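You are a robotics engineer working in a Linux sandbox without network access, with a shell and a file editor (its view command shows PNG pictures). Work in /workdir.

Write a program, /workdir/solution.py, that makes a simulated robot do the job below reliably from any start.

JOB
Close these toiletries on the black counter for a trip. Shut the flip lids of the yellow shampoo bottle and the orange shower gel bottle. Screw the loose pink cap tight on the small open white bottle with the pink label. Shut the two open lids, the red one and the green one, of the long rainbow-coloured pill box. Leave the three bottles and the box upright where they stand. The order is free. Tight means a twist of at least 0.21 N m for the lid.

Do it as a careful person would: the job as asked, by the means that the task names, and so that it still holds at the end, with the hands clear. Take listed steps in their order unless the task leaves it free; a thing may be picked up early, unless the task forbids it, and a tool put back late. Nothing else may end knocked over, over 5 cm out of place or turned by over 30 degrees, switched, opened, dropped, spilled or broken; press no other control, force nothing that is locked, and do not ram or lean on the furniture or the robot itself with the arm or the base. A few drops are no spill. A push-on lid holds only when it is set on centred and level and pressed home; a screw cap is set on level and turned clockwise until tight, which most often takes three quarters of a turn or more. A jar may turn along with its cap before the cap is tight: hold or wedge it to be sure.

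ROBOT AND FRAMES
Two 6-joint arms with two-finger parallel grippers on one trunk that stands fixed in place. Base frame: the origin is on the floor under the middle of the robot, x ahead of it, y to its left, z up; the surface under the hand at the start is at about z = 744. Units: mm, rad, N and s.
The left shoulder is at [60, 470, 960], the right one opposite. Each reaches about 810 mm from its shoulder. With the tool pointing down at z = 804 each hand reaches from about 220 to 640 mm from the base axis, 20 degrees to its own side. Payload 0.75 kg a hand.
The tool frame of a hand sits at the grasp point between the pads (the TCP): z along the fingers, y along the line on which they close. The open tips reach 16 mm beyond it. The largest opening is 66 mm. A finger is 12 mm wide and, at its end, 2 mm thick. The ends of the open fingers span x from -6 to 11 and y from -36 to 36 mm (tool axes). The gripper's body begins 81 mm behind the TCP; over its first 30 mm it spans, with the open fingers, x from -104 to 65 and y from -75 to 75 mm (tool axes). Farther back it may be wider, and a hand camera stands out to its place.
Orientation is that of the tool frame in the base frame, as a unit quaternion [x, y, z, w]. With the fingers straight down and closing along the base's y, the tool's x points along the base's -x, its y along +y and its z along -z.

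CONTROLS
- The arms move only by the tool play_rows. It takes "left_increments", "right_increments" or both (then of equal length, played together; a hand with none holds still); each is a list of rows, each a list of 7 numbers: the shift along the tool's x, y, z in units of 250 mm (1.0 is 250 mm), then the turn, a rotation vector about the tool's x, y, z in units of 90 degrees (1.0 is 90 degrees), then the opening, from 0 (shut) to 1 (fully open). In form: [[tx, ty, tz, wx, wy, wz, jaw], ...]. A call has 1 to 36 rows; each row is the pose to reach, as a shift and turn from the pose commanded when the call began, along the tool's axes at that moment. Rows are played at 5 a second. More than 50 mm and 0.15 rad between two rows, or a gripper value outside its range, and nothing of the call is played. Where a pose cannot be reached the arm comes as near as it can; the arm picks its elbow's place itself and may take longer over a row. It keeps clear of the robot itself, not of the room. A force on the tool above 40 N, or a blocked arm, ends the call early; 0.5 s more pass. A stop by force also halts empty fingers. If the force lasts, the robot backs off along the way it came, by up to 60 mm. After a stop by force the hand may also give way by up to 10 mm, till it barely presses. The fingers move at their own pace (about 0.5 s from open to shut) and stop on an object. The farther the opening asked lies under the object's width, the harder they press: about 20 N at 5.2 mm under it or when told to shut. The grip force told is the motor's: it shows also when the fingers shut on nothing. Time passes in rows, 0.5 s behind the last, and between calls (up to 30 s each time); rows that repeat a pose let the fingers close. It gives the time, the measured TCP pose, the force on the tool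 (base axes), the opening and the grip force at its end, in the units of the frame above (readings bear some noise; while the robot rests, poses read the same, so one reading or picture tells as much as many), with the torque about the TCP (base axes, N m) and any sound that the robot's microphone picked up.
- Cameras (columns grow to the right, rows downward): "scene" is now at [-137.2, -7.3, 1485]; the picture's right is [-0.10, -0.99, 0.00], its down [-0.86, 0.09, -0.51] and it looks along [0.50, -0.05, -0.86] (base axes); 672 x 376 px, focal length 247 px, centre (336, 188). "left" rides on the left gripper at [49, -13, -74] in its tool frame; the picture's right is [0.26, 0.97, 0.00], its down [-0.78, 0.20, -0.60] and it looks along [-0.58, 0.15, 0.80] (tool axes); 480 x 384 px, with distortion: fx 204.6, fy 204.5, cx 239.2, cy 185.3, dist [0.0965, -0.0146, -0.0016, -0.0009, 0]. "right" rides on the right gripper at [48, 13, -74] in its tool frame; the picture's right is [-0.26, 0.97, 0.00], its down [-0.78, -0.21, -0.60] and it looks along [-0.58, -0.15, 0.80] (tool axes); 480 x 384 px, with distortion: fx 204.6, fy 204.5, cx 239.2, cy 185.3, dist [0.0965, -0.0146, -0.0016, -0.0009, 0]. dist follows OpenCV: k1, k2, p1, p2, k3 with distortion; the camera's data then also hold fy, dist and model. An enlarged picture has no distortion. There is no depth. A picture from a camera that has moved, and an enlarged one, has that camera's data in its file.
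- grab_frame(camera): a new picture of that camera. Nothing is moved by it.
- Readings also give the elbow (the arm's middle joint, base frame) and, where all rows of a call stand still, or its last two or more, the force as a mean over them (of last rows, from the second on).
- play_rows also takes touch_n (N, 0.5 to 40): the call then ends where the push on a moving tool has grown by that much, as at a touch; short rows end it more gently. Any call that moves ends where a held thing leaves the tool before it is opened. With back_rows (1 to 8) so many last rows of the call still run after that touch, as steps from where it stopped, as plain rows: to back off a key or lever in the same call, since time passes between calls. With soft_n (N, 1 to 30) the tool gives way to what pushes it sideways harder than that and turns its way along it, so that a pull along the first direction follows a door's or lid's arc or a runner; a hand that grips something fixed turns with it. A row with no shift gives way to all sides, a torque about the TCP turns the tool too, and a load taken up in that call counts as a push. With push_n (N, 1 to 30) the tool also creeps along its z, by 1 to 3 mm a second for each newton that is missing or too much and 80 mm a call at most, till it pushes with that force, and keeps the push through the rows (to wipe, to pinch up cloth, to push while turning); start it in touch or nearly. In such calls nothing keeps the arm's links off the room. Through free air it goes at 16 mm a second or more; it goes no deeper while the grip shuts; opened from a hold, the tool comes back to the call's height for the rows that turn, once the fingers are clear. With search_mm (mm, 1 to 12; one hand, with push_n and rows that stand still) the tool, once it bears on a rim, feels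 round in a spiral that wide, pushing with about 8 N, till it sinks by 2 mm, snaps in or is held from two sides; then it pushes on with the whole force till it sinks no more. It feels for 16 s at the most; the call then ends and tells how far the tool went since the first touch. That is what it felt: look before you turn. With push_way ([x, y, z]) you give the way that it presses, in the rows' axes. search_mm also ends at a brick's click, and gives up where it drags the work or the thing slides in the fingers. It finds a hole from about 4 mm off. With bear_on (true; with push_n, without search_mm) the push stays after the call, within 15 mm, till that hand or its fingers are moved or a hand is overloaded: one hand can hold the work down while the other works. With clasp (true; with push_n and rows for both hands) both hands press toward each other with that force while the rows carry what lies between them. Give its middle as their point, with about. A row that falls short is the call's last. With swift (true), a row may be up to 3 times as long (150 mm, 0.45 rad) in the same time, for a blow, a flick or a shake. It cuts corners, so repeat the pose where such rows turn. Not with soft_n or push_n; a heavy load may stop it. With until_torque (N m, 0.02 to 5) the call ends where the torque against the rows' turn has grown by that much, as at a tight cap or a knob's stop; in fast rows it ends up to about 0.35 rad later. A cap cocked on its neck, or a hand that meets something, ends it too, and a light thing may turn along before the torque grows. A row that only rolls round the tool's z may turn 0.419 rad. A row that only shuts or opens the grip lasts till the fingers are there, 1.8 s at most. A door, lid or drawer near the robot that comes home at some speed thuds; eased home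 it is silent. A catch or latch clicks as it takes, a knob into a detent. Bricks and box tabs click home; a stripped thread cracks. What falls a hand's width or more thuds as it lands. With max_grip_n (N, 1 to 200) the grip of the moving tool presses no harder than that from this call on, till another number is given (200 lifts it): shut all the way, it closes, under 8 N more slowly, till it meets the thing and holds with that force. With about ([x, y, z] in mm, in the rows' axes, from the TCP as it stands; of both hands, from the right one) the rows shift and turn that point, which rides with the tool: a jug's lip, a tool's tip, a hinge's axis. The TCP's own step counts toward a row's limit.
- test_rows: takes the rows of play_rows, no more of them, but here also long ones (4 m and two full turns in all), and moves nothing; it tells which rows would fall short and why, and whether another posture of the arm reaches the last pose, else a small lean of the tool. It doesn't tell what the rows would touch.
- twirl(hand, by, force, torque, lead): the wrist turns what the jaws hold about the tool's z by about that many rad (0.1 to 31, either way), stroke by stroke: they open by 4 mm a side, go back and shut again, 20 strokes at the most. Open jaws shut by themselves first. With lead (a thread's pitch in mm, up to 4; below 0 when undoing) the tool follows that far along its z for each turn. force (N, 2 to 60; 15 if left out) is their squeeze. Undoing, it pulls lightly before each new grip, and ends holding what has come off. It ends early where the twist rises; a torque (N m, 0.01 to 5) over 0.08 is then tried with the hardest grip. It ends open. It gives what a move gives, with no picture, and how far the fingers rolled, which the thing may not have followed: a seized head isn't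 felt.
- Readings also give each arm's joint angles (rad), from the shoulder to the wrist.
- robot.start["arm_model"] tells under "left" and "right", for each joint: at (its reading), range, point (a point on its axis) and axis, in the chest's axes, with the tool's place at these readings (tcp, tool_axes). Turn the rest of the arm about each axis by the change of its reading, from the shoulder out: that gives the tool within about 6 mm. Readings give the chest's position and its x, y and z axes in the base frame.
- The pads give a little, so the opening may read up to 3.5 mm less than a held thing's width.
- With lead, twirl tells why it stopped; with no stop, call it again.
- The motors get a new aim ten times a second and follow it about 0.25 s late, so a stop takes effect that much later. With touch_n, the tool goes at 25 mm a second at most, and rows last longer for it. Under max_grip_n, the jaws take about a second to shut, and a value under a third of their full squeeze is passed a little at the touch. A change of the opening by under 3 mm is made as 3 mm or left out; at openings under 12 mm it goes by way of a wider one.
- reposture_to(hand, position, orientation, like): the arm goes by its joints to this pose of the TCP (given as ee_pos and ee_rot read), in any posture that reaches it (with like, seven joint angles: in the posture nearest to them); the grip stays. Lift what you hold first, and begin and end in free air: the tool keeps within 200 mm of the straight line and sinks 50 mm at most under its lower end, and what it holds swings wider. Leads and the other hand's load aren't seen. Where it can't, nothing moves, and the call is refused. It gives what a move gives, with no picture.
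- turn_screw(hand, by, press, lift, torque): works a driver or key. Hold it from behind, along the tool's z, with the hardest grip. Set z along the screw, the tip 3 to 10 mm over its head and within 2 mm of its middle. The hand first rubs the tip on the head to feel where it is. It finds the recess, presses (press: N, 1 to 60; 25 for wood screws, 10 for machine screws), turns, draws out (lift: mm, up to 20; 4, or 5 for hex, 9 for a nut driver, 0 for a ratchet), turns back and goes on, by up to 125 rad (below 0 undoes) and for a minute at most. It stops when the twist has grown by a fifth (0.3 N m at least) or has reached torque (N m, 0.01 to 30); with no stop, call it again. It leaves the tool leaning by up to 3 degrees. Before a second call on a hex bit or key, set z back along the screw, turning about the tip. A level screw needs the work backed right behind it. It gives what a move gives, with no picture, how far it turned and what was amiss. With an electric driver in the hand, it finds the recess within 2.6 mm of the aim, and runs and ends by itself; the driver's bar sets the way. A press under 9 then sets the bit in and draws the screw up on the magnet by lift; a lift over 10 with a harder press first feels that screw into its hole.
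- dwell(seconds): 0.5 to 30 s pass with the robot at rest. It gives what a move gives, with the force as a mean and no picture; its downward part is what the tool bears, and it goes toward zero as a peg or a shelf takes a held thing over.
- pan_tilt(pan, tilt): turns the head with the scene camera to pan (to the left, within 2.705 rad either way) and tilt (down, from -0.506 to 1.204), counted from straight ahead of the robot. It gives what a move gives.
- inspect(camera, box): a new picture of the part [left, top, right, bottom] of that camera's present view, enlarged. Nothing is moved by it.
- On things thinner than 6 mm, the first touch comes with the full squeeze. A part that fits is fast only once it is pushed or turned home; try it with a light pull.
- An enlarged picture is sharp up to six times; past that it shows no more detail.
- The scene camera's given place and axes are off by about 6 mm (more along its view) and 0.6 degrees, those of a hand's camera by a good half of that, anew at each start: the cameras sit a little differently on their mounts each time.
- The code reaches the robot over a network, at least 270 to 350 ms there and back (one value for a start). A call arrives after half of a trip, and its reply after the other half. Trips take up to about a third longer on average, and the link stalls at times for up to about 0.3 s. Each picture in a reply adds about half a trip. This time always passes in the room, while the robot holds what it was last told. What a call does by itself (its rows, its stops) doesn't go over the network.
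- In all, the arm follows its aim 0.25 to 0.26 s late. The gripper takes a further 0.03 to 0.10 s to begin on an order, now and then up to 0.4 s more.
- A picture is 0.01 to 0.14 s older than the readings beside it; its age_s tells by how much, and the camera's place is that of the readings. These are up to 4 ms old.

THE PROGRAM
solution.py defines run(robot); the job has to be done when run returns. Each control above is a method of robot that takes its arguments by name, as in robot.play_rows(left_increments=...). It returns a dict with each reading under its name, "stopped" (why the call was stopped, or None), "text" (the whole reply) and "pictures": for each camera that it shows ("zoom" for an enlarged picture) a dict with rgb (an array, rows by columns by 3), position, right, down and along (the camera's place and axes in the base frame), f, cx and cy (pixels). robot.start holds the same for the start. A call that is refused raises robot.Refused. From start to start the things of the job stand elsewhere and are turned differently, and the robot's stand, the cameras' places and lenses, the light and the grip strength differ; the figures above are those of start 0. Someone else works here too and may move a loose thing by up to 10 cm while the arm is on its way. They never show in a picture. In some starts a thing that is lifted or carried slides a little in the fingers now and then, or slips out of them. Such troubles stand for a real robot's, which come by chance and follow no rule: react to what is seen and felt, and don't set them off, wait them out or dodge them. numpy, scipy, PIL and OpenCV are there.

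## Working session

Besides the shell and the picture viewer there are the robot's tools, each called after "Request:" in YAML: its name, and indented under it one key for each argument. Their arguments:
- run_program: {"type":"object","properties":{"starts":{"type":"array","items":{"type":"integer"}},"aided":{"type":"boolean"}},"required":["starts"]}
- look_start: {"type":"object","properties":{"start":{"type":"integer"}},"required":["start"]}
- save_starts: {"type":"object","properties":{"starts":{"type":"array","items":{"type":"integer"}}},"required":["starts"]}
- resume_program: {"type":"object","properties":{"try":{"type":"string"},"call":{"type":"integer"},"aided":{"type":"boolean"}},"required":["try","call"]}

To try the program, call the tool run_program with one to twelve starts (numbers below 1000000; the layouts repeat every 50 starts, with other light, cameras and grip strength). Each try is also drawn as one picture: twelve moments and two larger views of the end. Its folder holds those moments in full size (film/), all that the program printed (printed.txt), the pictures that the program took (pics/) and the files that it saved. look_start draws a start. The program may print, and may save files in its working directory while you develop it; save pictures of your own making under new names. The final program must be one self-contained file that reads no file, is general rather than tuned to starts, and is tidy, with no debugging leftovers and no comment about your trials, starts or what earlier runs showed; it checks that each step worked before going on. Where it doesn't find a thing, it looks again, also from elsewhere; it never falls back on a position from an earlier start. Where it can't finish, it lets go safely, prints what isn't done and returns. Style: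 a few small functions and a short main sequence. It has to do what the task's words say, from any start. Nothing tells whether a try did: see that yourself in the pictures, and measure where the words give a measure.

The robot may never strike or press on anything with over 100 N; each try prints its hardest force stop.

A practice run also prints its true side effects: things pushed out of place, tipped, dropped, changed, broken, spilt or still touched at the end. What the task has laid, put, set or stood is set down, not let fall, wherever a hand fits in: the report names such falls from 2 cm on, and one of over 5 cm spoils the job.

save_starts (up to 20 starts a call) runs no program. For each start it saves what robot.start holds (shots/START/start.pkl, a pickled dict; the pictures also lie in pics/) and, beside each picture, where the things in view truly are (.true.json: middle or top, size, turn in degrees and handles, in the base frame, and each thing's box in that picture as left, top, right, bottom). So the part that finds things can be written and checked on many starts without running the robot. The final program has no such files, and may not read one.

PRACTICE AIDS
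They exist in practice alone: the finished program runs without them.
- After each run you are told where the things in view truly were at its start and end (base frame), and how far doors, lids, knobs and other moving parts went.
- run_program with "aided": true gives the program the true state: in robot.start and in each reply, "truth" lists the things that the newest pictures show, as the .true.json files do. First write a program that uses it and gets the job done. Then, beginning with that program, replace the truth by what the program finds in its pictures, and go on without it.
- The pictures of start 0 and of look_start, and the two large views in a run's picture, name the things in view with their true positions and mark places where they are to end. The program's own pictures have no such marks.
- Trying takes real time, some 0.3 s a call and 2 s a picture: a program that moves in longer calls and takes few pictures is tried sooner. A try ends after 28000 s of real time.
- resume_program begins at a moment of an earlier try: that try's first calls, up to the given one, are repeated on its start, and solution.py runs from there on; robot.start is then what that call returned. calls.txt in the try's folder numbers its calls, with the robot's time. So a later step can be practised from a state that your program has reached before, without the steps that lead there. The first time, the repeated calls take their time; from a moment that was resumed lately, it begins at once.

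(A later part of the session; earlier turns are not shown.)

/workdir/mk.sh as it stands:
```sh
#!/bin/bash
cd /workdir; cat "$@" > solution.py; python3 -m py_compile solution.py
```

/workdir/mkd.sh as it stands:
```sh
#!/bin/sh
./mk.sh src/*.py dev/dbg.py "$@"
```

Request:
run_program:
  starts: [40,41,42,43,44,45,46,47,48,49]

```text
start 40: the program ran to its end; ended at 653 s after 469 calls; force stops 0; side effects: none; picture: runs/034_start40/film.png
truly, at the start (base frame, mm): junior shampoo bottle flip lid middle [560.0, 290.0, 958.0], turned to 50.0 degrees (shut 0.0, open 150.0); shower gel bottle flip lid middle [540.0, -170.0, 938.0], turned to 50.0 degrees (shut 0.0, open 150.0); polish remover bottle middle [540.0, 129.0, 810.0], turned -104.0 degrees; flip middle [397.0, -122.0, 789.0], turned to 80.0 degrees (shut 0.0, open 125.0); flip middle [406.0, -199.0, 789.0], turned to 80.0 degrees (shut 0.0, open 125.0); flip middle [384.0, -175.0, 768.0], turned to -0.0 degrees (shut 0.0, open 125.0); flip middle [381.0, -150.0, 768.0], turned to -0.0 degrees (shut 0.0, open 125.0); flip middle [390.0, -227.0, 768.0], turned to -0.0 degrees (shut 0.0, open 125.0); flip middle [393.0, -253.0, 768.0], turned to -0.0 degrees (shut 0.0, open 125.0); pill box middle [388.0, -201.0, 755.0], turned -83.0 degrees; flip middle [396.0, -279.0, 768.0], turned to -0.0 degrees (shut 0.0, open 125.0); shower gel bottle middle [530.0, -170.0, 832.0], turned -90.0 degrees; lid middle [440.0, 90.0, 753.0], turned -90.0 degrees
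truly, at the end (base frame, mm): junior shampoo bottle flip lid middle [551.0, 290.0, 944.0], turned to -0.0 degrees (shut 0.0, open 150.0); shower gel bottle flip lid middle [530.0, -170.0, 924.0], turned to -0.0 degrees (shut 0.0, open 150.0); polish remover bottle middle [543.0, 125.0, 810.0], turned -104.0 degrees; flip middle [381.0, -120.0, 768.0], turned to -0.0 degrees (shut 0.0, open 125.0); flip middle [390.0, -198.0, 768.0], turned to -0.0 degrees (shut 0.0, open 125.0); flip middle [399.0, -275.0, 768.0], turned to -0.0 degrees (shut 0.0, open 125.0); flip middle [396.0, -249.0, 768.0], turned to -0.0 degrees (shut 0.0, open 125.0); flip middle [393.0, -223.0, 768.0], turned to -0.0 degrees (shut 0.0, open 125.0); flip middle [387.0, -172.0, 768.0], turned to -0.0 degrees (shut 0.0, open 125.0); junior shampoo bottle middle [550.0, 290.0, 841.0], turned -90.0 degrees; pill box middle [391.0, -197.0, 755.0], turned -83.0 degrees; flip middle [384.0, -146.0, 768.0], turned to -0.0 degrees (shut 0.0, open 125.0); shower gel bottle middle [530.0, -170.0, 832.0], turned -90.0 degrees; lid middle [543.0, 125.0, 872.0], turned 152.0 degrees
truly, parts that move: junior shampoo bottle flip lid turns from 0 (shut) to 150 (open) degrees: 50 at the start, -0 to 50 on the way, -0 at the end; shower gel bottle flip lid turns from 0 (shut) to 150 (open) degrees: 50 at the start, -0 to 50 on the way, -0 at the end; flip turns from 0 (shut) to 125 (open) degrees: 80 at the start, 80 to 80 on the way, 80 at the end; flip turns from 0 (shut) to 125 (open) degrees: 80 at the start, -0 to 80 on the way, -0 at the end; flip turns from 0 (shut) to 125 (open) degrees: -0 at the start, -0 to -0 on the way, -0 at the end; flip turns from 0 (shut) to 125 (open) degrees: -0 at the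 start, -0 to -0 on the way, -0 at the end; flip turns from 0 (shut) to 125 (open) degrees: -0 at the start, -0 to -0 on the way, -0 at the end; flip turns from 0 (shut) to 125 (open) degrees: -0 at the start, -0 to -0 on the way, -0 at the end
Everything is shut.

start 41: the program ran to its end; ended at 1012 s after 662 calls; force stops 0; side effects: none; picture: runs/034_start41/film.png
truly, at the start (base frame, mm): junior shampoo bottle flip lid middle [410.0, 340.0, 958.0], turned to 50.0 degrees (shut 0.0, open 150.0); shower gel bottle flip lid middle [390.0, -120.0, 938.0], turned to 50.0 degrees (shut 0.0, open 150.0); polish remover bottle middle [342.0, 203.0, 810.0], turned -28.0 degrees; flip middle [329.0, -12.0, 789.0], turned to 80.0 degrees (shut 0.0, open 125.0); flip middle [280.0, -72.0, 789.0], turned to 80.0 degrees (shut 0.0, open 125.0); junior shampoo bottle middle [400.0, 340.0, 841.0], turned -90.0 degrees; shower gel bottle middle [380.0, -120.0, 832.0], turned -90.0 degrees; flip middle [282.0, -40.0, 768.0], turned to -0.0 degrees (shut 0.0, open 125.0); flip middle [249.0, -81.0, 768.0], turned to -0.0 degrees (shut 0.0, open 125.0); flip middle [298.0, -20.0, 768.0], turned to -0.0 degrees (shut 0.0, open 125.0); flip middle [233.0, -101.0, 768.0], turned to -0.0 degrees (shut 0.0, open 125.0); flip middle [216.0, -121.0, 768.0], turned to -0.0 degrees (shut 0.0, open 125.0); pill box middle [266.0, -61.0, 755.0], turned -129.0 degrees; lid middle [290.0, 140.0, 753.0], turned -90.0 degrees; spare pump head middle [522.0, 499.0, 895.0], slid to -0.0 (shut 0.0, open 11.0); funnel middle [550.0, 270.0, 783.0], turned 70.0 degrees
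truly, at the end (base frame, mm): junior shampoo bottle flip lid middle [400.0, 340.0, 944.0], turned to -0.0 degrees (shut 0.0, open 150.0); shower gel bottle flip lid middle [380.0, -120.0, 924.0], turned to -0.0 degrees (shut 0.0, open 150.0); polish remover bottle middle [341.0, 201.0, 810.0], turned -28.0 degrees; flip middle [315.0, 2.0, 768.0], turned to -0.0 degrees (shut 0.0, open 125.0); flip middle [266.0, -59.0, 768.0], turned to -0.0 degrees (shut 0.0, open 125.0); junior shampoo bottle middle [400.0, 340.0, 841.0], turned -90.0 degrees; spare pump head middle [522.0, 499.0, 895.0], slid to -0.0 (shut 0.0, open 11.0); shower gel bottle middle [380.0, -120.0, 832.0], turned -90.0 degrees; spare pump middle [530.0, 500.0, 813.0], turned -82.0 degrees; lid middle [416.0, 206.0, 753.0], turned -91.0 degrees; flip middle [217.0, -119.0, 768.0], turned to -0.0 degrees (shut 0.0, open 125.0); flip middle [234.0, -99.0, 768.0], turned to -0.0 degrees (shut 0.0, open 125.0); flip middle [250.0, -79.0, 768.0], turned to -0.0 degrees (shut 0.0, open 125.0); blue refill cap middle [640.0, 400.0, 910.0], turned -98.0 degrees; clear spare bottle middle [530.0, 500.0, 805.0], turned -82.0 degrees
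truly, parts that move: junior shampoo bottle flip lid turns from 0 (shut) to 150 (open) degrees: 50 at the start, -0 to 50 on the way, -0 at the end; shower gel bottle flip lid turns from 0 (shut) to 150 (open) degrees: 50 at the start, -0 to 50 on the way, -0 at the end; flip turns from 0 (shut) to 125 (open) degrees: 80 at the start, 80 to 80 on the way, 80 at the end; flip turns from 0 (shut) to 125 (open) degrees: 80 at the start, -0 to 80 on the way, -0 at the end; flip turns from 0 (shut) to 125 (open) degrees: -0 at the start, -0 to -0 on the way, -0 at the end; flip turns from 0 (shut) to 125 (open) degrees: -0 at the start, -0 to -0 on the way, -0 at the end; flip turns from 0 (shut) to 125 (open) degrees: -0 at the start, -0 to -0 on the way, -0 at the end; flip turns from 0 (shut) to 125 (open) degrees: -0 at the start, -0 to -0 on the way, -0 at the end
Starting the step over: the right hand does not hold the white bottle.
Starting the step over: the right hand does not hold the white bottle.
Starting the step over: the right hand does not hold the white bottle.
Starting the step over: the right hand does not hold the white bottle.
Starting the step over: the right hand does not hold the white bottle.
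Starting the step over: the right hand does not hold the white bottle.
Not done: screw the pink cap tight.

start 42: the program ran to its end; ended at 754 s after 521 calls; force stops 0; side effects: none; picture: runs/034_start42/film.png
truly, at the start (base frame, mm): junior shampoo bottle flip lid middle [460.0, 290.0, 958.0], turned to 50.0 degrees (shut 0.0, open 150.0); shower gel bottle flip lid middle [440.0, -170.0, 938.0], turned to 50.0 degrees (shut 0.0, open 150.0); polish remover bottle middle [391.0, 84.0, 810.0], turned 180.0 degrees; flip middle [465.0, -103.0, 789.0], turned to 80.0 degrees (shut 0.0, open 125.0); flip middle [388.0, -97.0, 789.0], turned to 80.0 degrees (shut 0.0, open 125.0); shower gel bottle middle [430.0, -170.0, 832.0], turned -90.0 degrees; flip middle [337.0, -74.0, 768.0], turned to -0.0 degrees (shut 0.0, open 125.0); flip middle [311.0, -72.0, 768.0], turned to -0.0 degrees (shut 0.0, open 125.0); flip middle [363.0, -76.0, 768.0], turned to -0.0 degrees (shut 0.0, open 125.0); flip middle [415.0, -80.0, 768.0], turned to -0.0 degrees (shut 0.0, open 125.0); flip middle [441.0, -82.0, 768.0], turned to -0.0 degrees (shut 0.0, open 125.0); pill box middle [389.0, -79.0, 755.0], turned 175.0 degrees; spare pump head middle [572.0, 449.0, 895.0], slid to -0.0 (shut 0.0, open 11.0); sponge middle [580.0, -140.0, 760.0]; lid middle [340.0, 90.0, 753.0], turned -90.0 degrees; scrubbing brush middle [627.0, -250.0, 786.0], turned 5.0 degrees
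truly, at the end (base frame, mm): junior shampoo bottle flip lid middle [450.0, 290.0, 944.0], turned to -0.0 degrees (shut 0.0, open 150.0); shower gel bottle flip lid middle [429.0, -170.0, 924.0], turned to -0.0 degrees (shut 0.0, open 150.0); polish remover bottle middle [392.0, 87.0, 810.0], turned 172.0 degrees; flip middle [468.0, -84.0, 768.0], turned to -0.0 degrees (shut 0.0, open 125.0); flip middle [390.0, -79.0, 768.0], turned to -0.0 degrees (shut 0.0, open 125.0); junior shampoo bottle middle [450.0, 290.0, 841.0], turned -90.0 degrees; shower gel bottle middle [430.0, -170.0, 832.0], turned -90.0 degrees; spare pump head middle [572.0, 449.0, 895.0], slid to -0.0 (shut 0.0, open 11.0); lid middle [392.0, 87.0, 872.0], turned 146.0 degrees; spare pump middle [580.0, 450.0, 813.0], turned -82.0 degrees; flip middle [312.0, -74.0, 768.0], turned to -0.0 degrees (shut 0.0, open 125.0); flip middle [338.0, -76.0, 768.0], turned to -0.0 degrees (shut 0.0, open 125.0); flip middle [364.0, -78.0, 768.0], turned to -0.0 degrees (shut 0.0, open 125.0)
truly, parts that move: junior shampoo bottle flip lid turns from 0 (shut) to 150 (open) degrees: 50 at the start, -0 to 50 on the way, -0 at the end; shower gel bottle flip lid turns from 0 (shut) to 150 (open) degrees: 50 at the start, -0 to 50 on the way, -0 at the end; flip turns from 0 (shut) to 125 (open) degrees: 80 at the start, 80 to 80 on the way, 80 at the end; flip turns from 0 (shut) to 125 (open) degrees: 80 at the start, -0 to 80 on the way, -0 at the end; flip turns from 0 (shut) to 125 (open) degrees: -0 at the start, -0 to -0 on the way, -0 at the end; flip turns from 0 (shut) to 125 (open) degrees: -0 at the start, -0 to -0 on the way, -0 at the end; flip turns from 0 (shut) to 125 (open) degrees: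 -0 at the start, -0 to -0 on the way, -0 at the end; flip turns from 0 (shut) to 125 (open) degrees: -0 at the start, -0 to -0 on the way, -0 at the end
Everything is shut.

start 43: the program ran to its end; ended at 693 s after 500 calls; force stops 0; side effects: none; picture: runs/034_start43/film.png
truly, at the start (base frame, mm): junior shampoo bottle flip lid middle [510.0, 240.0, 958.0], turned to 50.0 degrees (shut 0.0, open 150.0); shower gel bottle flip lid middle [490.0, -220.0, 938.0], turned to 50.0 degrees (shut 0.0, open 150.0); polish remover bottle middle [486.0, -101.0, 810.0], turned -71.0 degrees; flip middle [404.0, -163.0, 789.0], turned to 80.0 degrees (shut 0.0, open 125.0); flip middle [391.0, -240.0, 789.0], turned to 80.0 degrees (shut 0.0, open 125.0); shower gel bottle middle [480.0, -220.0, 832.0], turned -90.0 degrees; flip middle [367.0, -263.0, 768.0], turned to -0.0 degrees (shut 0.0, open 125.0); flip middle [363.0, -288.0, 768.0], turned to -0.0 degrees (shut 0.0, open 125.0); flip middle [377.0, -211.0, 768.0], turned to -0.0 degrees (shut 0.0, open 125.0); flip middle [358.0, -314.0, 768.0], turned to -0.0 degrees (shut 0.0, open 125.0); flip middle [381.0, -186.0, 768.0], turned to -0.0 degrees (shut 0.0, open 125.0); pill box middle [373.0, -237.0, 755.0], turned -100.0 degrees; spare pump head middle [622.0, 399.0, 895.0], slid to -0.0 (shut 0.0, open 11.0); spare pump middle [630.0, 400.0, 813.0], turned -82.0 degrees; soap pump head middle [604.0, 889.0, 755.0], slid to -0.0 (shut 0.0, open 11.0)
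truly, at the end (base frame, mm): junior shampoo bottle flip lid middle [500.0, 240.0, 944.0], turned to -0.0 degrees (shut 0.0, open 150.0); shower gel bottle flip lid middle [480.0, -220.0, 924.0], turned to -0.0 degrees (shut 0.0, open 150.0); polish remover bottle middle [485.0, -102.0, 810.0], turned -69.0 degrees; flip middle [388.0, -158.0, 768.0], turned to -0.0 degrees (shut 0.0, open 125.0); flip middle [373.0, -234.0, 768.0], turned to -0.0 degrees (shut 0.0, open 125.0); flip middle [358.0, -311.0, 768.0], turned to -0.0 degrees (shut 0.0, open 125.0); flip middle [363.0, -285.0, 768.0], turned to -0.0 degrees (shut 0.0, open 125.0); flip middle [368.0, -260.0, 768.0], turned to -0.0 degrees (shut 0.0, open 125.0); junior shampoo bottle middle [500.0, 240.0, 841.0], turned -90.0 degrees; flip middle [378.0, -209.0, 768.0], turned to -0.0 degrees (shut 0.0, open 125.0); pill box middle [374.0, -234.0, 755.0], turned -101.0 degrees; shower gel bottle middle [480.0, -220.0, 832.0], turned -90.0 degrees; flip middle [383.0, -183.0, 768.0], turned to -0.0 degrees (shut 0.0, open 125.0); lid middle [485.0, -102.0, 872.0], turned -6.0 degrees; spare pump head middle [622.0, 399.0, 895.0], slid to -0.0 (shut 0.0, open 11.0)
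truly, parts that move: junior shampoo bottle flip lid turns from 0 (shut) to 150 (open) degrees: 50 at the start, -0 to 50 on the way, -0 at the end; shower gel bottle flip lid turns from 0 (shut) to 150 (open) degrees: 50 at the start, -0 to 50 on the way, -0 at the end; flip turns from 0 (shut) to 125 (open) degrees: 80 at the start, 79.7 to 80 on the way, 79.7 at the end; flip turns from 0 (shut) to 125 (open) degrees: 80 at the start, -0 to 80 on the way, -0 at the end; flip turns from 0 (shut) to 125 (open) degrees: -0 at the start, -0 to -0 on the way, -0 at the end; flip turns from 0 (shut) to 125 (open) degrees: -0 at the start, -0 to -0 on the way, -0 at the end; flip turns from 0 (shut) to 125 (open) degrees: -0 at the start, -0 to -0 on the way, -0 at the end; flip turns from 0 (shut) to 125 (open) degrees: -0 at the start, -0 to -0 on the way, -0 at the end
Everything is shut.

start 44: the program ran to its end; ended at 682 s after 522 calls; force stops 0; side effects: none; picture: runs/034_start44/film.png
truly, at the start (base frame, mm): junior shampoo bottle flip lid middle [460.0, 290.0, 958.0], turned to 50.0 degrees (shut 0.0, open 150.0); shower gel bottle flip lid middle [440.0, -170.0, 938.0], turned to 50.0 degrees (shut 0.0, open 150.0); polish remover bottle middle [426.0, -63.0, 810.0], turned 46.0 degrees; flip middle [325.0, -149.0, 789.0], turned to 80.0 degrees (shut 0.0, open 125.0); flip middle [321.0, -71.0, 789.0], turned to 80.0 degrees (shut 0.0, open 125.0); shower gel bottle middle [430.0, -170.0, 832.0], turned -90.0 degrees; flip middle [341.0, -96.0, 768.0], turned to -0.0 degrees (shut 0.0, open 125.0); flip middle [342.0, -122.0, 768.0], turned to -0.0 degrees (shut 0.0, open 125.0); flip middle [339.0, -44.0, 768.0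], turned to -0.0 degrees (shut 0.0, open 125.0); flip middle [338.0, -18.0, 768.0], turned to -0.0 degrees (shut 0.0, open 125.0); pill box middle [339.0, -70.0, 755.0], turned 93.0 degrees; flip middle [336.0, 8.0, 768.0], turned to -0.0 degrees (shut 0.0, open 125.0); lid middle [340.0, 90.0, 753.0], turned -90.0 degrees; spare pump head middle [572.0, 449.0, 895.0], slid to -0.0 (shut 0.0, open 11.0); spare pump middle [580.0, 450.0, 813.0], turned -82.0 degrees; sponge middle [580.0, -140.0, 760.0]
truly, at the end (base frame, mm): junior shampoo bottle flip lid middle [450.0, 290.0, 944.0], turned to -0.0 degrees (shut 0.0, open 150.0); shower gel bottle flip lid middle [430.0, -170.0, 924.0], turned to -0.0 degrees (shut 0.0, open 150.0); polish remover bottle middle [427.0, -64.0, 810.0], turned 48.0 degrees; flip middle [347.0, -145.0, 768.0], turned to -0.0 degrees (shut 0.0, open 125.0); flip middle [343.0, -67.0, 768.0], turned to -0.0 degrees (shut 0.0, open 125.0); junior shampoo bottle middle [450.0, 290.0, 841.0], turned -90.0 degrees; shower gel bottle middle [430.0, -170.0, 832.0], turned -90.0 degrees; spare pump head middle [572.0, 449.0, 895.0], slid to -0.0 (shut 0.0, open 11.0); lid middle [427.0, -64.0, 872.0], turned -6.0 degrees; flip middle [346.0, -119.0, 768.0], turned to -0.0 degrees (shut 0.0, open 125.0); flip middle [345.0, -93.0, 768.0], turned to -0.0 degrees (shut 0.0, open 125.0); spare pump middle [580.0, 450.0, 813.0], turned -82.0 degrees
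truly, parts that move: junior shampoo bottle flip lid turns from 0 (shut) to 150 (open) degrees: 50 at the start, -0 to 50 on the way, -0 at the end; shower gel bottle flip lid turns from 0 (shut) to 150 (open) degrees: 50 at the start, -0 to 50 on the way, -0 at the end; flip turns from 0 (shut) to 125 (open) degrees: 80 at the start, 80 to 80 on the way, 80 at the end; flip turns from 0 (shut) to 125 (open) degrees: 80 at the start, -0 to 80 on the way, -0 at the end; flip turns from 0 (shut) to 125 (open) degrees: -0 at the start, -0 to -0 on the way, -0 at the end; flip turns from 0 (shut) to 125 (open) degrees: -0 at the start, -0 to -0 on the way, -0 at the end; flip turns from 0 (shut) to 125 (open) degrees: -0 at the start, -0 to -0 on the way, -0 at the end; flip turns from 0 (shut) to 125 (open) degrees: -0 at the start, -0 to -0 on the way, -0 at the end
Everything is shut.

start 45: the program ran to its end; ended at 649 s after 457 calls; force stops 0; side effects: none; picture: runs/034_start45/film.png
truly, at the start (base frame, mm): junior shampoo bottle flip lid middle [460.0, 340.0, 958.0], turned to 50.0 degrees (shut 0.0, open 150.0); shower gel bottle flip lid middle [440.0, -120.0, 938.0], turned to 50.0 degrees (shut 0.0, open 150.0); polish remover bottle middle [429.0, 190.0, 810.0], turned -58.0 degrees; flip middle [333.0, -225.0, 789.0], turned to 80.0 degrees (shut 0.0, open 125.0); flip middle [293.0, -158.0, 789.0], turned to 80.0 degrees (shut 0.0, open 125.0); shower gel bottle middle [430.0, -120.0, 832.0], turned -90.0 degrees; flip middle [269.0, -82.0, 768.0], turned to -0.0 degrees (shut 0.0, open 125.0); flip middle [282.0, -104.0, 768.0], turned to -0.0 degrees (shut 0.0, open 125.0); flip middle [295.0, -126.0, 768.0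], turned to -0.0 degrees (shut 0.0, open 125.0); flip middle [322.0, -171.0, 768.0], turned to -0.0 degrees (shut 0.0, open 125.0); flip middle [336.0, -193.0, 768.0], turned to -0.0 degrees (shut 0.0, open 125.0); pill box middle [308.0, -149.0, 755.0], turned 121.0 degrees; lid middle [340.0, 140.0, 753.0], turned -90.0 degrees; junior shampoo bottle middle [450.0, 340.0, 841.0], turned -90.0 degrees; tumbler middle [590.0, 110.0, 790.0], turned -90.0 degrees; sponge middle [580.0, -90.0, 760.0]
truly, at the end (base frame, mm): junior shampoo bottle flip lid middle [450.0, 340.0, 944.0], turned to -0.0 degrees (shut 0.0, open 150.0); shower gel bottle flip lid middle [430.0, -120.0, 924.0], turned to -0.0 degrees (shut 0.0, open 150.0); polish remover bottle middle [428.0, 192.0, 810.0], turned -57.0 degrees; flip middle [351.0, -214.0, 768.0], turned to -0.0 degrees (shut 0.0, open 125.0); flip middle [310.0, -148.0, 768.0], turned to -0.0 degrees (shut 0.0, open 125.0); junior shampoo bottle middle [450.0, 340.0, 841.0], turned -90.0 degrees; lid middle [428.0, 192.0, 872.0], turned 152.0 degrees; flip middle [337.0, -192.0, 768.0], turned to -0.0 degrees (shut 0.0, open 125.0); flip middle [324.0, -170.0, 768.0], turned to -0.0 degrees (shut 0.0, open 125.0); flip middle [296.0, -126.0, 768.0], turned to -0.0 degrees (shut 0.0, open 125.0); spare pump head middle [572.0, 499.0, 895.0], slid to -0.0 (shut 0.0, open 11.0); pill box middle [309.0, -148.0, 755.0], turned 121.0 degrees; shower gel bottle middle [430.0, -120.0, 832.0], turned -90.0 degrees; flip middle [283.0, -103.0, 768.0], turned to -0.0 degrees (shut 0.0, open 125.0); flip middle [269.0, -81.0, 768.0], turned to -0.0 degrees (shut 0.0, open 125.0); spare pump middle [580.0, 500.0, 813.0], turned -82.0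 degrees
truly, parts that move: junior shampoo bottle flip lid turns from 0 (shut) to 150 (open) degrees: 50 at the start, -0 to 50 on the way, -0 at the end; shower gel bottle flip lid turns from 0 (shut) to 150 (open) degrees: 50 at the start, -0 to 50 on the way, -0 at the end; flip turns from 0 (shut) to 125 (open) degrees: 80 at the start, 80 to 80 on the way, 80 at the end; flip turns from 0 (shut) to 125 (open) degrees: 80 at the start, -0 to 80 on the way, -0 at the end; flip turns from 0 (shut) to 125 (open) degrees: -0 at the start, -0 to -0 on the way, -0 at the end; flip turns from 0 (shut) to 125 (open) degrees: -0 at the start, -0 to -0 on the way, -0 at the end; flip turns from 0 (shut) to 125 (open) degrees: -0 at the start, -0 to -0 on the way, -0 at the end; flip turns from 0 (shut) to 125 (open) degrees: -0 at the start, -0 to -0 on the way, -0 at the end
Everything is shut.

start 46: the program ran to its end; ended at 692 s after 446 calls; force stops 0; side effects: none; picture: runs/034_start46/film.png
truly, at the start (base frame, mm): junior shampoo bottle flip lid middle [460.0, 340.0, 958.0], turned to 50.0 degrees (shut 0.0, open 150.0); shower gel bottle flip lid middle [440.0, -120.0, 938.0], turned to 50.0 degrees (shut 0.0, open 150.0); polish remover bottle middle [422.0, 30.0, 810.0], turned 161.0 degrees; flip middle [270.0, -138.0, 789.0], turned to 80.0 degrees (shut 0.0, open 125.0); flip middle [263.0, -61.0, 789.0], turned to 80.0 degrees (shut 0.0, open 125.0); shower gel bottle middle [430.0, -120.0, 832.0], turned -90.0 degrees; flip middle [284.0, -85.0, 768.0], turned to -0.0 degrees (shut 0.0, open 125.0); flip middle [286.0, -111.0, 768.0], turned to -0.0 degrees (shut 0.0, open 125.0); flip middle [280.0, -33.0,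 768.0], turned to -0.0 degrees (shut 0.0, open 125.0); flip middle [278.0, -7.0, 768.0], turned to -0.0 degrees (shut 0.0, open 125.0); pill box middle [281.0, -59.0, 755.0], turned 95.0 degrees; flip middle [276.0, 19.0, 768.0], turned to -0.0 degrees (shut 0.0, open 125.0); junior shampoo bottle middle [450.0, 340.0, 841.0], turned -90.0 degrees; lid middle [340.0, 140.0, 753.0], turned -90.0 degrees; tumbler middle [590.0, 110.0, 790.0], turned -90.0 degrees; sponge middle [580.0, -90.0, 760.0]
truly, at the end (base frame, mm): junior shampoo bottle flip lid middle [450.0, 340.0, 944.0], turned to -0.0 degrees (shut 0.0, open 150.0); shower gel bottle flip lid middle [430.0, -120.0, 924.0], turned to -0.0 degrees (shut 0.0, open 150.0); polish remover bottle middle [421.0, 30.0, 810.0], turned 163.0 degrees; flip middle [292.0, -132.0, 768.0], turned to -0.0 degrees (shut 0.0, open 125.0); flip middle [285.0, -54.0, 768.0], turned to -0.0 degrees (shut 0.0, open 125.0); junior shampoo bottle middle [450.0, 340.0, 841.0], turned -90.0 degrees; spare pump head middle [572.0, 499.0, 895.0], slid to -0.0 (shut 0.0, open 11.0); shower gel bottle middle [430.0, -120.0, 832.0], turned -90.0 degrees; flip middle [290.0, -106.0, 768.0], turned to -0.0 degrees (shut 0.0, open 125.0); flip middle [288.0, -80.0, 768.0], turned to -0.0 degrees (shut 0.0, open 125.0); spare pump middle [580.0, 500.0, 813.0], turned -82.0 degrees; lid middle [421.0, 30.0, 872.0], turned -160.0 degrees
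truly, parts that move: junior shampoo bottle flip lid turns from 0 (shut) to 150 (open) degrees: 50 at the start, -0 to 50 on the way, -0 at the end; shower gel bottle flip lid turns from 0 (shut) to 150 (open) degrees: 50 at the start, -0 to 50 on the way, -0 at the end; flip turns from 0 (shut) to 125 (open) degrees: 80 at the start, 80 to 80 on the way, 80 at the end; flip turns from 0 (shut) to 125 (open) degrees: 80 at the start, -0 to 80 on the way, -0 at the end; flip turns from 0 (shut) to 125 (open) degrees: -0 at the start, -0 to -0 on the way, -0 at the end; flip turns from 0 (shut) to 125 (open) degrees: -0 at the start, -0 to -0 on the way, -0 at the end; flip turns from 0 (shut) to 125 (open) degrees: -0 at the start, -0 to -0 on the way, -0 at the end; flip turns from 0 (shut) to 125 (open) degrees: -0 at the start, -0 to -0 on the way, -0 at the end
Everything is shut.

start 47: the program ran to its end; ended at 606 s after 430 calls; force stops 0; side effects: none; picture: runs/034_start47/film.png
truly, at the start (base frame, mm): junior shampoo bottle flip lid middle [410.0, 290.0, 958.0], turned to 50.0 degrees (shut 0.0, open 150.0); shower gel bottle flip lid middle [390.0, -170.0, 938.0], turned to 50.0 degrees (shut 0.0, open 150.0); polish remover bottle middle [388.0, 121.0, 810.0], turned 73.0 degrees; flip middle [324.0, 45.0, 789.0], turned to 80.0 degrees (shut 0.0, open 125.0); flip middle [313.0, -33.0, 789.0], turned to 80.0 degrees (shut 0.0, open 125.0); shower gel bottle middle [380.0, -170.0, 832.0], turned -90.0 degrees; flip middle [287.0, -81.0, 768.0], turned to -0.0 degrees (shut 0.0, open 125.0); flip middle [283.0, -107.0, 768.0], turned to -0.0 degrees (shut 0.0, open 125.0); flip middle [290.0, -56.0, 768.0], turned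 to -0.0 degrees (shut 0.0, open 125.0); flip middle [298.0, -4.0, 768.0], turned to -0.0 degrees (shut 0.0, open 125.0); flip middle [301.0, 22.0, 768.0], turned to -0.0 degrees (shut 0.0, open 125.0); pill box middle [295.0, -30.0, 755.0], turned -98.0 degrees; lid middle [290.0, 90.0, 753.0], turned -90.0 degrees; sponge middle [530.0, -140.0, 760.0]; soap pump head middle [504.0, 939.0, 755.0], slid to -0.0 (shut 0.0, open 11.0); spare pump head middle [522.0, 449.0, 895.0], slid to -0.0 (shut 0.0, open 11.0)
truly, at the end (base frame, mm): junior shampoo bottle flip lid middle [400.0, 290.0, 944.0], turned to -0.0 degrees (shut 0.0, open 150.0); shower gel bottle flip lid middle [380.0, -170.0, 924.0], turned to -0.0 degrees (shut 0.0, open 150.0); polish remover bottle middle [388.0, 118.0, 810.0], turned 70.0 degrees; flip middle [308.0, 46.0, 768.0], turned to -0.0 degrees (shut 0.0, open 125.0); flip middle [297.0, -31.0, 768.0], turned to -0.0 degrees (shut 0.0, open 125.0); junior shampoo bottle middle [400.0, 290.0, 841.0], turned -90.0 degrees; spare pump head middle [522.0, 449.0, 895.0], slid to -0.0 (shut 0.0, open 11.0); shower gel bottle middle [380.0, -170.0, 832.0], turned -90.0 degrees; lid middle [388.0, 118.0, 872.0], turned 178.0 degrees; spare pump middle [530.0, 450.0, 813.0], turned -82.0 degrees; flip middle [286.0, -108.0, 768.0], turned to -0.0 degrees (shut 0.0, open 125.0); clear spare bottle middle [530.0, 450.0, 805.0], turned -82.0 degrees; flip middle [290.0, -83.0, 768.0], turned to -0.0 degrees (shut 0.0, open 125.0); blue refill cap middle [640.0, 350.0, 910.0], turned -98.0 degrees
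truly, parts that move: junior shampoo bottle flip lid turns from 0 (shut) to 150 (open) degrees: 50 at the start, -0 to 50 on the way, -0 at the end; shower gel bottle flip lid turns from 0 (shut) to 150 (open) degrees: 50 at the start, -0 to 50 on the way, -0 at the end; flip turns from 0 (shut) to 125 (open) degrees: 80 at the start, 80 to 80 on the way, 80 at the end; flip turns from 0 (shut) to 125 (open) degrees: 80 at the start, -0 to 80 on the way, -0 at the end; flip turns from 0 (shut) to 125 (open) degrees: -0 at the start, -0 to -0 on the way, -0 at the end; flip turns from 0 (shut) to 125 (open) degrees: -0 at the start, -0 to -0 on the way, -0 at the end; flip turns from 0 (shut) to 125 (open) degrees: -0 at the start, -0 to -0 on the way, -0 at the end; flip turns from 0 (shut) to 125 (open) degrees: -0 at the start, -0 to -0 on the way, -0 at the end
Everything is shut.

start 48: the program ran to its end; ended at 691 s after 500 calls; force stops 0; side effects: none; picture: runs/034_start48/film.png
truly, at the start (base frame, mm): junior shampoo bottle flip lid middle [460.0, 290.0, 958.0], turned to 50.0 degrees (shut 0.0, open 150.0); shower gel bottle flip lid middle [440.0, -170.0, 938.0], turned to 50.0 degrees (shut 0.0, open 150.0); polish remover bottle middle [477.0, -19.0, 810.0], turned -28.0 degrees; flip middle [400.0, -15.0, 789.0], turned to 80.0 degrees (shut 0.0, open 125.0); flip middle [322.0, -16.0, 789.0], turned to 80.0 degrees (shut 0.0, open 125.0); shower gel bottle middle [430.0, -170.0, 832.0], turned -90.0 degrees; flip middle [270.0, 2.0, 768.0], turned to -0.0 degrees (shut 0.0, open 125.0); flip middle [296.0, 3.0, 768.0], turned to -0.0 degrees (shut 0.0, open 125.0); flip middle [244.0, 2.0, 768.0], turned to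 -0.0 degrees (shut 0.0, open 125.0); flip middle [348.0, 3.0, 768.0], turned to -0.0 degrees (shut 0.0, open 125.0); flip middle [374.0, 3.0, 768.0], turned to -0.0 degrees (shut 0.0, open 125.0); pill box middle [322.0, 2.0, 755.0], turned -179.0 degrees; lid middle [340.0, 90.0, 753.0], turned -90.0 degrees; spare pump head middle [572.0, 449.0, 895.0], slid to -0.0 (shut 0.0, open 11.0); sponge middle [580.0, -140.0, 760.0]; soap pump head middle [554.0, 939.0, 755.0], slid to -0.0 (shut 0.0, open 11.0)
truly, at the end (base frame, mm): junior shampoo bottle flip lid middle [449.0, 290.0, 944.0], turned to -0.0 degrees (shut 0.0, open 150.0); shower gel bottle flip lid middle [430.0, -170.0, 924.0], turned to -0.0 degrees (shut 0.0, open 150.0); polish remover bottle middle [477.0, -21.0, 810.0], turned -31.0 degrees; flip middle [406.0, 6.0, 768.0], turned to -0.0 degrees (shut 0.0, open 125.0); flip middle [328.0, 6.0, 768.0], turned to -0.0 degrees (shut 0.0, open 125.0); junior shampoo bottle middle [450.0, 290.0, 841.0], turned -90.0 degrees; shower gel bottle middle [430.0, -170.0, 832.0], turned -90.0 degrees; spare pump head middle [572.0, 449.0, 895.0], slid to -0.0 (shut 0.0, open 11.0); spare pump middle [580.0, 450.0, 813.0], turned -82.0 degrees
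truly, parts that move: junior shampoo bottle flip lid turns from 0 (shut) to 150 (open) degrees: 50 at the start, -0 to 50 on the way, -0 at the end; shower gel bottle flip lid turns from 0 (shut) to 150 (open) degrees: 50 at the start, -0 to 50 on the way, -0 at the end; flip turns from 0 (shut) to 125 (open) degrees: 80 at the start, 80 to 80 on the way, 80 at the end; flip turns from 0 (shut) to 125 (open) degrees: 80 at the start, -0 to 80 on the way, -0 at the end; flip turns from 0 (shut) to 125 (open) degrees: -0 at the start, -0 to -0 on the way, -0 at the end; flip turns from 0 (shut) to 125 (open) degrees: -0 at the start, -0 to -0 on the way, -0 at the end; flip turns from 0 (shut) to 125 (open) degrees: -0 at the start, -0 to -0 on the way, -0 at the end; flip turns from 0 (shut) to 125 (open) degrees: -0 at the start, -0 to -0 on the way, -0 at the end
Everything is shut.

start 49: the program ran to its end; ended at 668 s after 443 calls; force stops 0; side effects: none; picture: runs/034_start49/film.png
truly, at the start (base frame, mm): junior shampoo bottle flip lid middle [460.0, 240.0, 958.0], turned to 50.0 degrees (shut 0.0, open 150.0); shower gel bottle flip lid middle [440.0, -220.0, 938.0], turned to 50.0 degrees (shut 0.0, open 150.0); polish remover bottle middle [394.0, 111.0, 810.0], turned 155.0 degrees; flip middle [349.0, -66.0, 789.0], turned to 80.0 degrees (shut 0.0, open 125.0); flip middle [368.0, -142.0, 789.0], turned to 80.0 degrees (shut 0.0, open 125.0); shower gel bottle middle [430.0, -220.0, 832.0], turned -90.0 degrees; flip middle [337.0, -96.0, 768.0], turned to -0.0 degrees (shut 0.0, open 125.0); flip middle [344.0, -121.0, 768.0], turned to -0.0 degrees (shut 0.0, open 125.0); flip middle [357.0, -171.0, 768.0],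 turned to -0.0 degrees (shut 0.0, open 125.0); flip middle [363.0, -197.0, 768.0], turned to -0.0 degrees (shut 0.0, open 125.0); pill box middle [351.0, -146.0, 755.0], turned -76.0 degrees; flip middle [370.0, -222.0, 768.0], turned to -0.0 degrees (shut 0.0, open 125.0); lid middle [340.0, 40.0, 753.0], turned -90.0 degrees; soap pump head middle [554.0, 889.0, 755.0], slid to -0.0 (shut 0.0, open 11.0); spare pump head middle [572.0, 399.0, 895.0], slid to -0.0 (shut 0.0, open 11.0); soap pump middle [589.0, 965.0, 758.0], turned -19.0 degrees
truly, at the end (base frame, mm): junior shampoo bottle flip lid middle [450.0, 240.0, 944.0], turned to -0.0 degrees (shut 0.0, open 150.0); shower gel bottle flip lid middle [429.0, -220.0, 924.0], turned to -0.0 degrees (shut 0.0, open 150.0); polish remover bottle middle [395.0, 107.0, 810.0], turned 155.0 degrees; flip middle [333.0, -67.0, 768.0], turned to -0.0 degrees (shut 0.0, open 125.0); flip middle [353.0, -142.0, 768.0], turned to -0.0 degrees (shut 0.0, open 125.0); shower gel bottle middle [430.0, -220.0, 832.0], turned -90.0 degrees; junior shampoo bottle middle [450.0, 240.0, 841.0], turned -90.0 degrees; flip middle [372.0, -218.0, 768.0], turned to -0.0 degrees (shut 0.0, open 125.0); lid middle [395.0, 107.0, 872.0], turned 86.0 degrees; flip middle [366.0, -193.0, 768.0], turned to -0.0 degrees (shut 0.0, open 125.0); spare pump head middle [572.0, 399.0, 895.0], slid to -0.0 (shut 0.0, open 11.0); flip middle [359.0, -168.0, 768.0], turned to -0.0 degrees (shut 0.0, open 125.0); flip middle [346.0, -117.0, 768.0], turned to -0.0 degrees (shut 0.0, open 125.0); pill box middle [354.0, -142.0, 755.0], turned -76.0 degrees; spare pump middle [580.0, 400.0, 813.0], turned -82.0 degrees; flip middle [340.0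, -92.0, 768.0], turned to -0.0 degrees (shut 0.0, open 125.0)
truly, parts that move: junior shampoo bottle flip lid turns from 0 (shut) to 150 (open) degrees: 50 at the start, -0 to 50 on the way, -0 at the end; shower gel bottle flip lid turns from 0 (shut) to 150 (open) degrees: 50 at the start, -0 to 50 on the way, -0 at the end; flip turns from 0 (shut) to 125 (open) degrees: 80 at the start, 80 to 80 on the way, 80 at the end; flip turns from 0 (shut) to 125 (open) degrees: 80 at the start, -0 to 80 on the way, -0 at the end; flip turns from 0 (shut) to 125 (open) degrees: -0 at the start, -0 to -0 on the way, -0 at the end; flip turns from 0 (shut) to 125 (open) degrees: -0 at the start, -0 to -0 on the way, -0 at the end; flip turns from 0 (shut) to 125 (open) degrees: -0 at the start, -0 to -0 on the way, -0 at the end; flip turns from 0 (shut) to 125 (open) degrees: -0 at the start, -0 to -0 on the way, -0 at the end
Everything is shut.
```

```bash
cd /workdir && md5sum solution.py && ls runs/034_start41 | head; ls runs/034_start41/pics | wc -l; wc -l runs/034_start41/calls.txt; head -3 runs/034_start41/calls.txt | cut -c1-300; sed -n '270,345p' runs/034_start41/calls.txt | cut -c1-130
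```

```text
15d0bfbc5cf206e99800bb761700e4d8  solution.py
calls.txt
film
film.png
pics
printed.txt
solution.py
720
661 runs/034_start41/calls.txt
1 1.4 s pan_tilt
2 1.8 s grab_frame
3 2.3 s inspect
270 419.6 s play_rows
271 420.7 s play_rows
272 422.1 s play_rows
273 423.1 s play_rows
274 423.5 s inspect
275 424.0 s inspect
276 424.5 s inspect
277 426.3 s play_rows
278 426.6 s inspect
279 427.2 s inspect
280 427.7 s inspect
281 429.9 s play_rows
282 430.2 s inspect
283 430.7 s inspect
284 431.2 s inspect
285 433.0 s play_rows
286 433.4 s inspect
287 433.9 s inspect
288 434.4 s inspect
289 436.5 s play_rows
290 436.8 s inspect
291 437.3 s inspect
292 437.8 s inspect
293 440.2 s play_rows
294 442.3 s play_rows
295 443.6 s play_rows
296 445.0 s play_rows
297 446.9 s play_rows
298 449.7 s play_rows
299 453.2 s reposture_to
300 454.4 s play_rows
301 454.8 s inspect
302 455.3 s inspect
303 455.8 s inspect
304 459.5 s reposture_to
305 459.8 s inspect
306 460.3 s inspect
307 463.6 s play_rows
308 465.9 s dwell
309 466.2 s grab_frame
310 466.8 s inspect
311 467.3 s inspect
312 467.8 s inspect
313 469.2 s play_rows
314 470.2 s play_rows
315 471.3 s play_rows
316 472.3 s play_rows
317 473.4 s play_rows
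318 475.0 s play_rows
319 476.1 s reposture_to
320 477.3 s play_rows
321 478.8 s play_rows
322 480.0 s play_rows
323 481.6 s play_rows
324 483.5 s play_rows
325 486.5 s play_rows
326 489.6 s reposture_to
327 490.9 s play_rows
328 491.2 s inspect
329 491.7 s inspect
330 492.2 s inspect
331 492.8 s inspect
332 493.3 s inspect
333 493.8 s inspect
334 494.4 s inspect
335 494.9 s inspect
336 495.4 s inspect
337 496.0 s inspect
338 496.5 s inspect
339 496.9 s inspect
340 527.4 s inspect
341 527.9 s inspect
342 528.4 s inspect
343 531.0 s reposture_to
344 531.3 s inspect
345 531.8 s inspect
```

View /workdir/runs/034_start41/film.png

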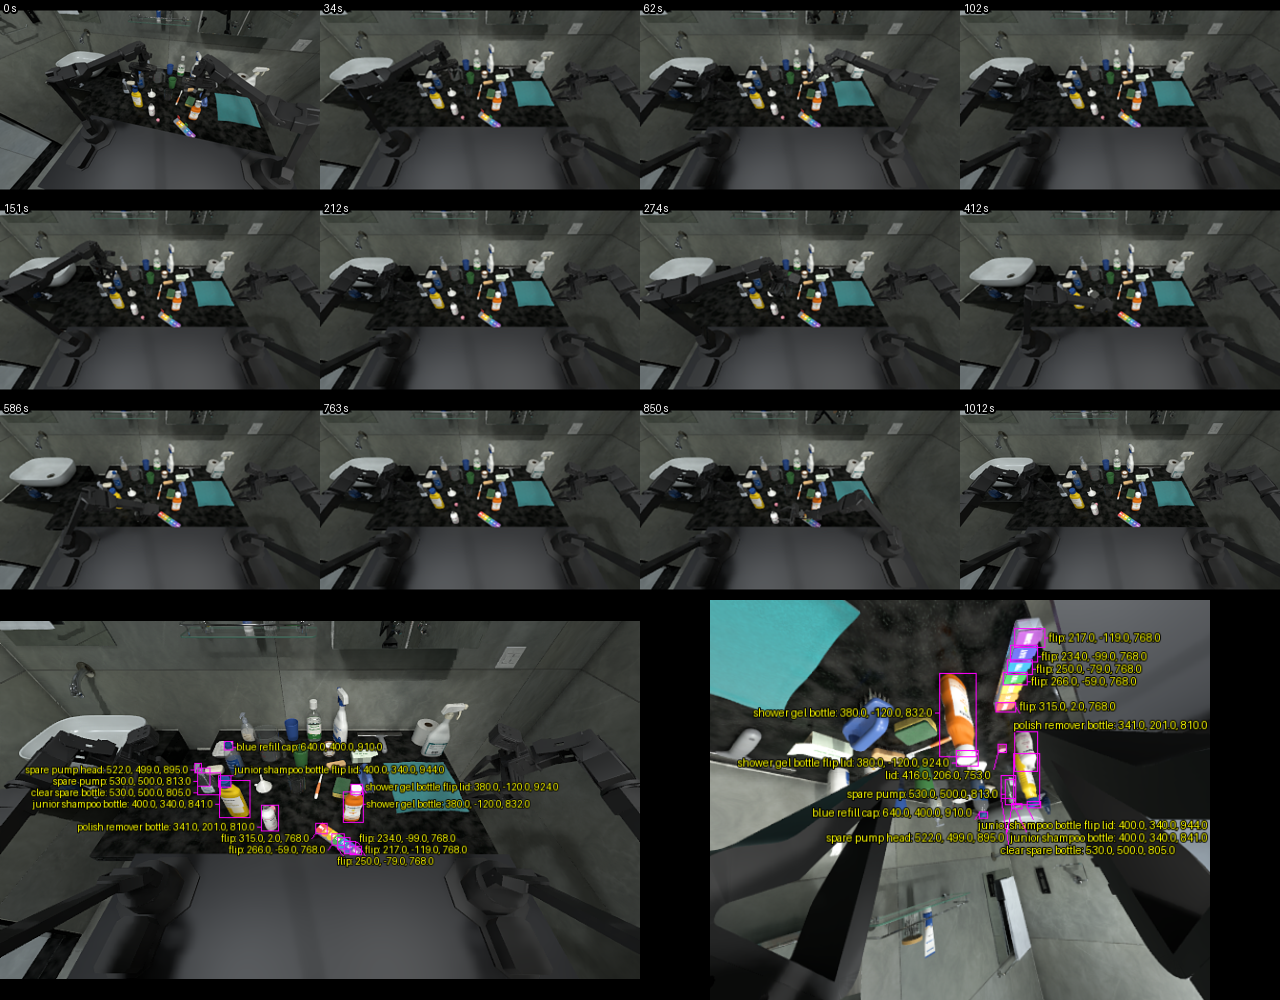

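View /workdir/runs/034_start48/film.png

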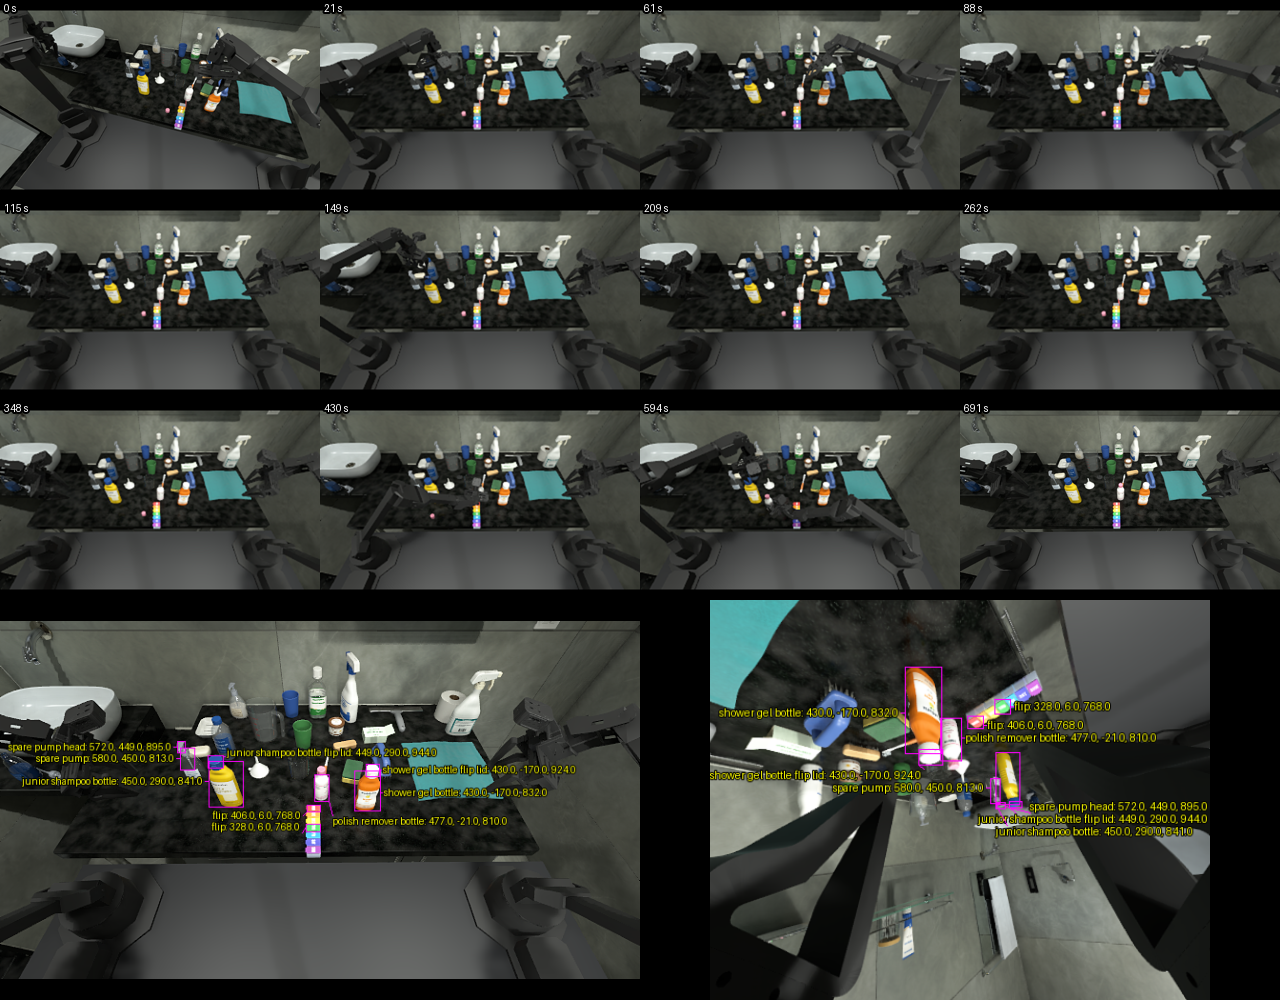

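```bash
cd /workdir && cp solution.py dev/final_v5.py && cat > dev/stop1.py <<'E'
TRIES=2
E
./mkd.sh dev/stop1.py
```

```text
(no output)
```

Request:
run_program:
  starts: [41]
  aided: true

```text
start 41: the program ran to its end; ended at 660 s after 444 calls; force stops 0; side effects: none; picture: runs/035_start41/film.png
truly, at the start (base frame, mm): junior shampoo bottle flip lid middle [410.0, 340.0, 958.0], turned to 50.0 degrees (shut 0.0, open 150.0); shower gel bottle flip lid middle [390.0, -120.0, 938.0], turned to 50.0 degrees (shut 0.0, open 150.0); polish remover bottle middle [342.0, 203.0, 810.0], turned -28.0 degrees; flip middle [329.0, -12.0, 789.0], turned to 80.0 degrees (shut 0.0, open 125.0); flip middle [280.0, -72.0, 789.0], turned to 80.0 degrees (shut 0.0, open 125.0); junior shampoo bottle middle [400.0, 340.0, 841.0], turned -90.0 degrees; shower gel bottle middle [380.0, -120.0, 832.0], turned -90.0 degrees; flip middle [282.0, -40.0, 768.0], turned to -0.0 degrees (shut 0.0, open 125.0); flip middle [249.0, -81.0, 768.0], turned to -0.0 degrees (shut 0.0, open 125.0); flip middle [298.0, -20.0, 768.0], turned to -0.0 degrees (shut 0.0, open 125.0); flip middle [233.0, -101.0, 768.0], turned to -0.0 degrees (shut 0.0, open 125.0); flip middle [216.0, -121.0, 768.0], turned to -0.0 degrees (shut 0.0, open 125.0); pill box middle [266.0, -61.0, 755.0], turned -129.0 degrees; lid middle [290.0, 140.0, 753.0], turned -90.0 degrees; spare pump head middle [522.0, 499.0, 895.0], slid to -0.0 (shut 0.0, open 11.0); funnel middle [550.0, 270.0, 783.0], turned 70.0 degrees
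truly, at the end (base frame, mm): junior shampoo bottle flip lid middle [400.0, 340.0, 944.0], turned to -0.0 degrees (shut 0.0, open 150.0); shower gel bottle flip lid middle [380.0, -120.0, 924.0], turned to -0.0 degrees (shut 0.0, open 150.0); polish remover bottle middle [343.0, 203.0, 810.0], turned -28.0 degrees; flip middle [316.0, 3.0, 768.0], turned to -0.0 degrees (shut 0.0, open 125.0); flip middle [267.0, -57.0, 768.0], turned to -0.0 degrees (shut 0.0, open 125.0); lid middle [343.0, 203.0, 872.0], turned 155.0 degrees; junior shampoo bottle middle [400.0, 340.0, 841.0], turned -90.0 degrees; spare pump head middle [522.0, 499.0, 895.0], slid to -0.0 (shut 0.0, open 11.0); shower gel bottle middle [380.0, -120.0, 832.0], turned -90.0 degrees; spare pump middle [530.0, 500.0, 813.0], turned -82.0 degrees; flip middle [218.0, -118.0, 768.0], turned to -0.0 degrees (shut 0.0, open 125.0); flip middle [235.0, -98.0, 768.0], turned to -0.0 degrees (shut 0.0, open 125.0); blue refill cap middle [640.0, 400.0, 910.0], turned -98.0 degrees; flip middle [251.0, -77.0, 768.0], turned to -0.0 degrees (shut 0.0, open 125.0); clear spare bottle middle [530.0, 500.0, 805.0], turned -82.0 degrees
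truly, parts that move: junior shampoo bottle flip lid turns from 0 (shut) to 150 (open) degrees: 50 at the start, -0 to 50 on the way, -0 at the end; shower gel bottle flip lid turns from 0 (shut) to 150 (open) degrees: 50 at the start, -0 to 50 on the way, -0 at the end; flip turns from 0 (shut) to 125 (open) degrees: 80 at the start, 80 to 80 on the way, 80 at the end; flip turns from 0 (shut) to 125 (open) degrees: 80 at the start, -0 to 80 on the way, -0 at the end; flip turns from 0 (shut) to 125 (open) degrees: -0 at the start, -0 to -0 on the way, -0 at the end; flip turns from 0 (shut) to 125 (open) degrees: -0 at the start, -0 to -0 on the way, -0 at the end; flip turns from 0 (shut) to 125 (open) degrees: -0 at the start, -0 to -0 on the way, -0 at the end; flip turns from 0 (shut) to 125 (open) degrees: -0 at the start, -0 to -0 on the way, -0 at the end
Everything is shut.
```

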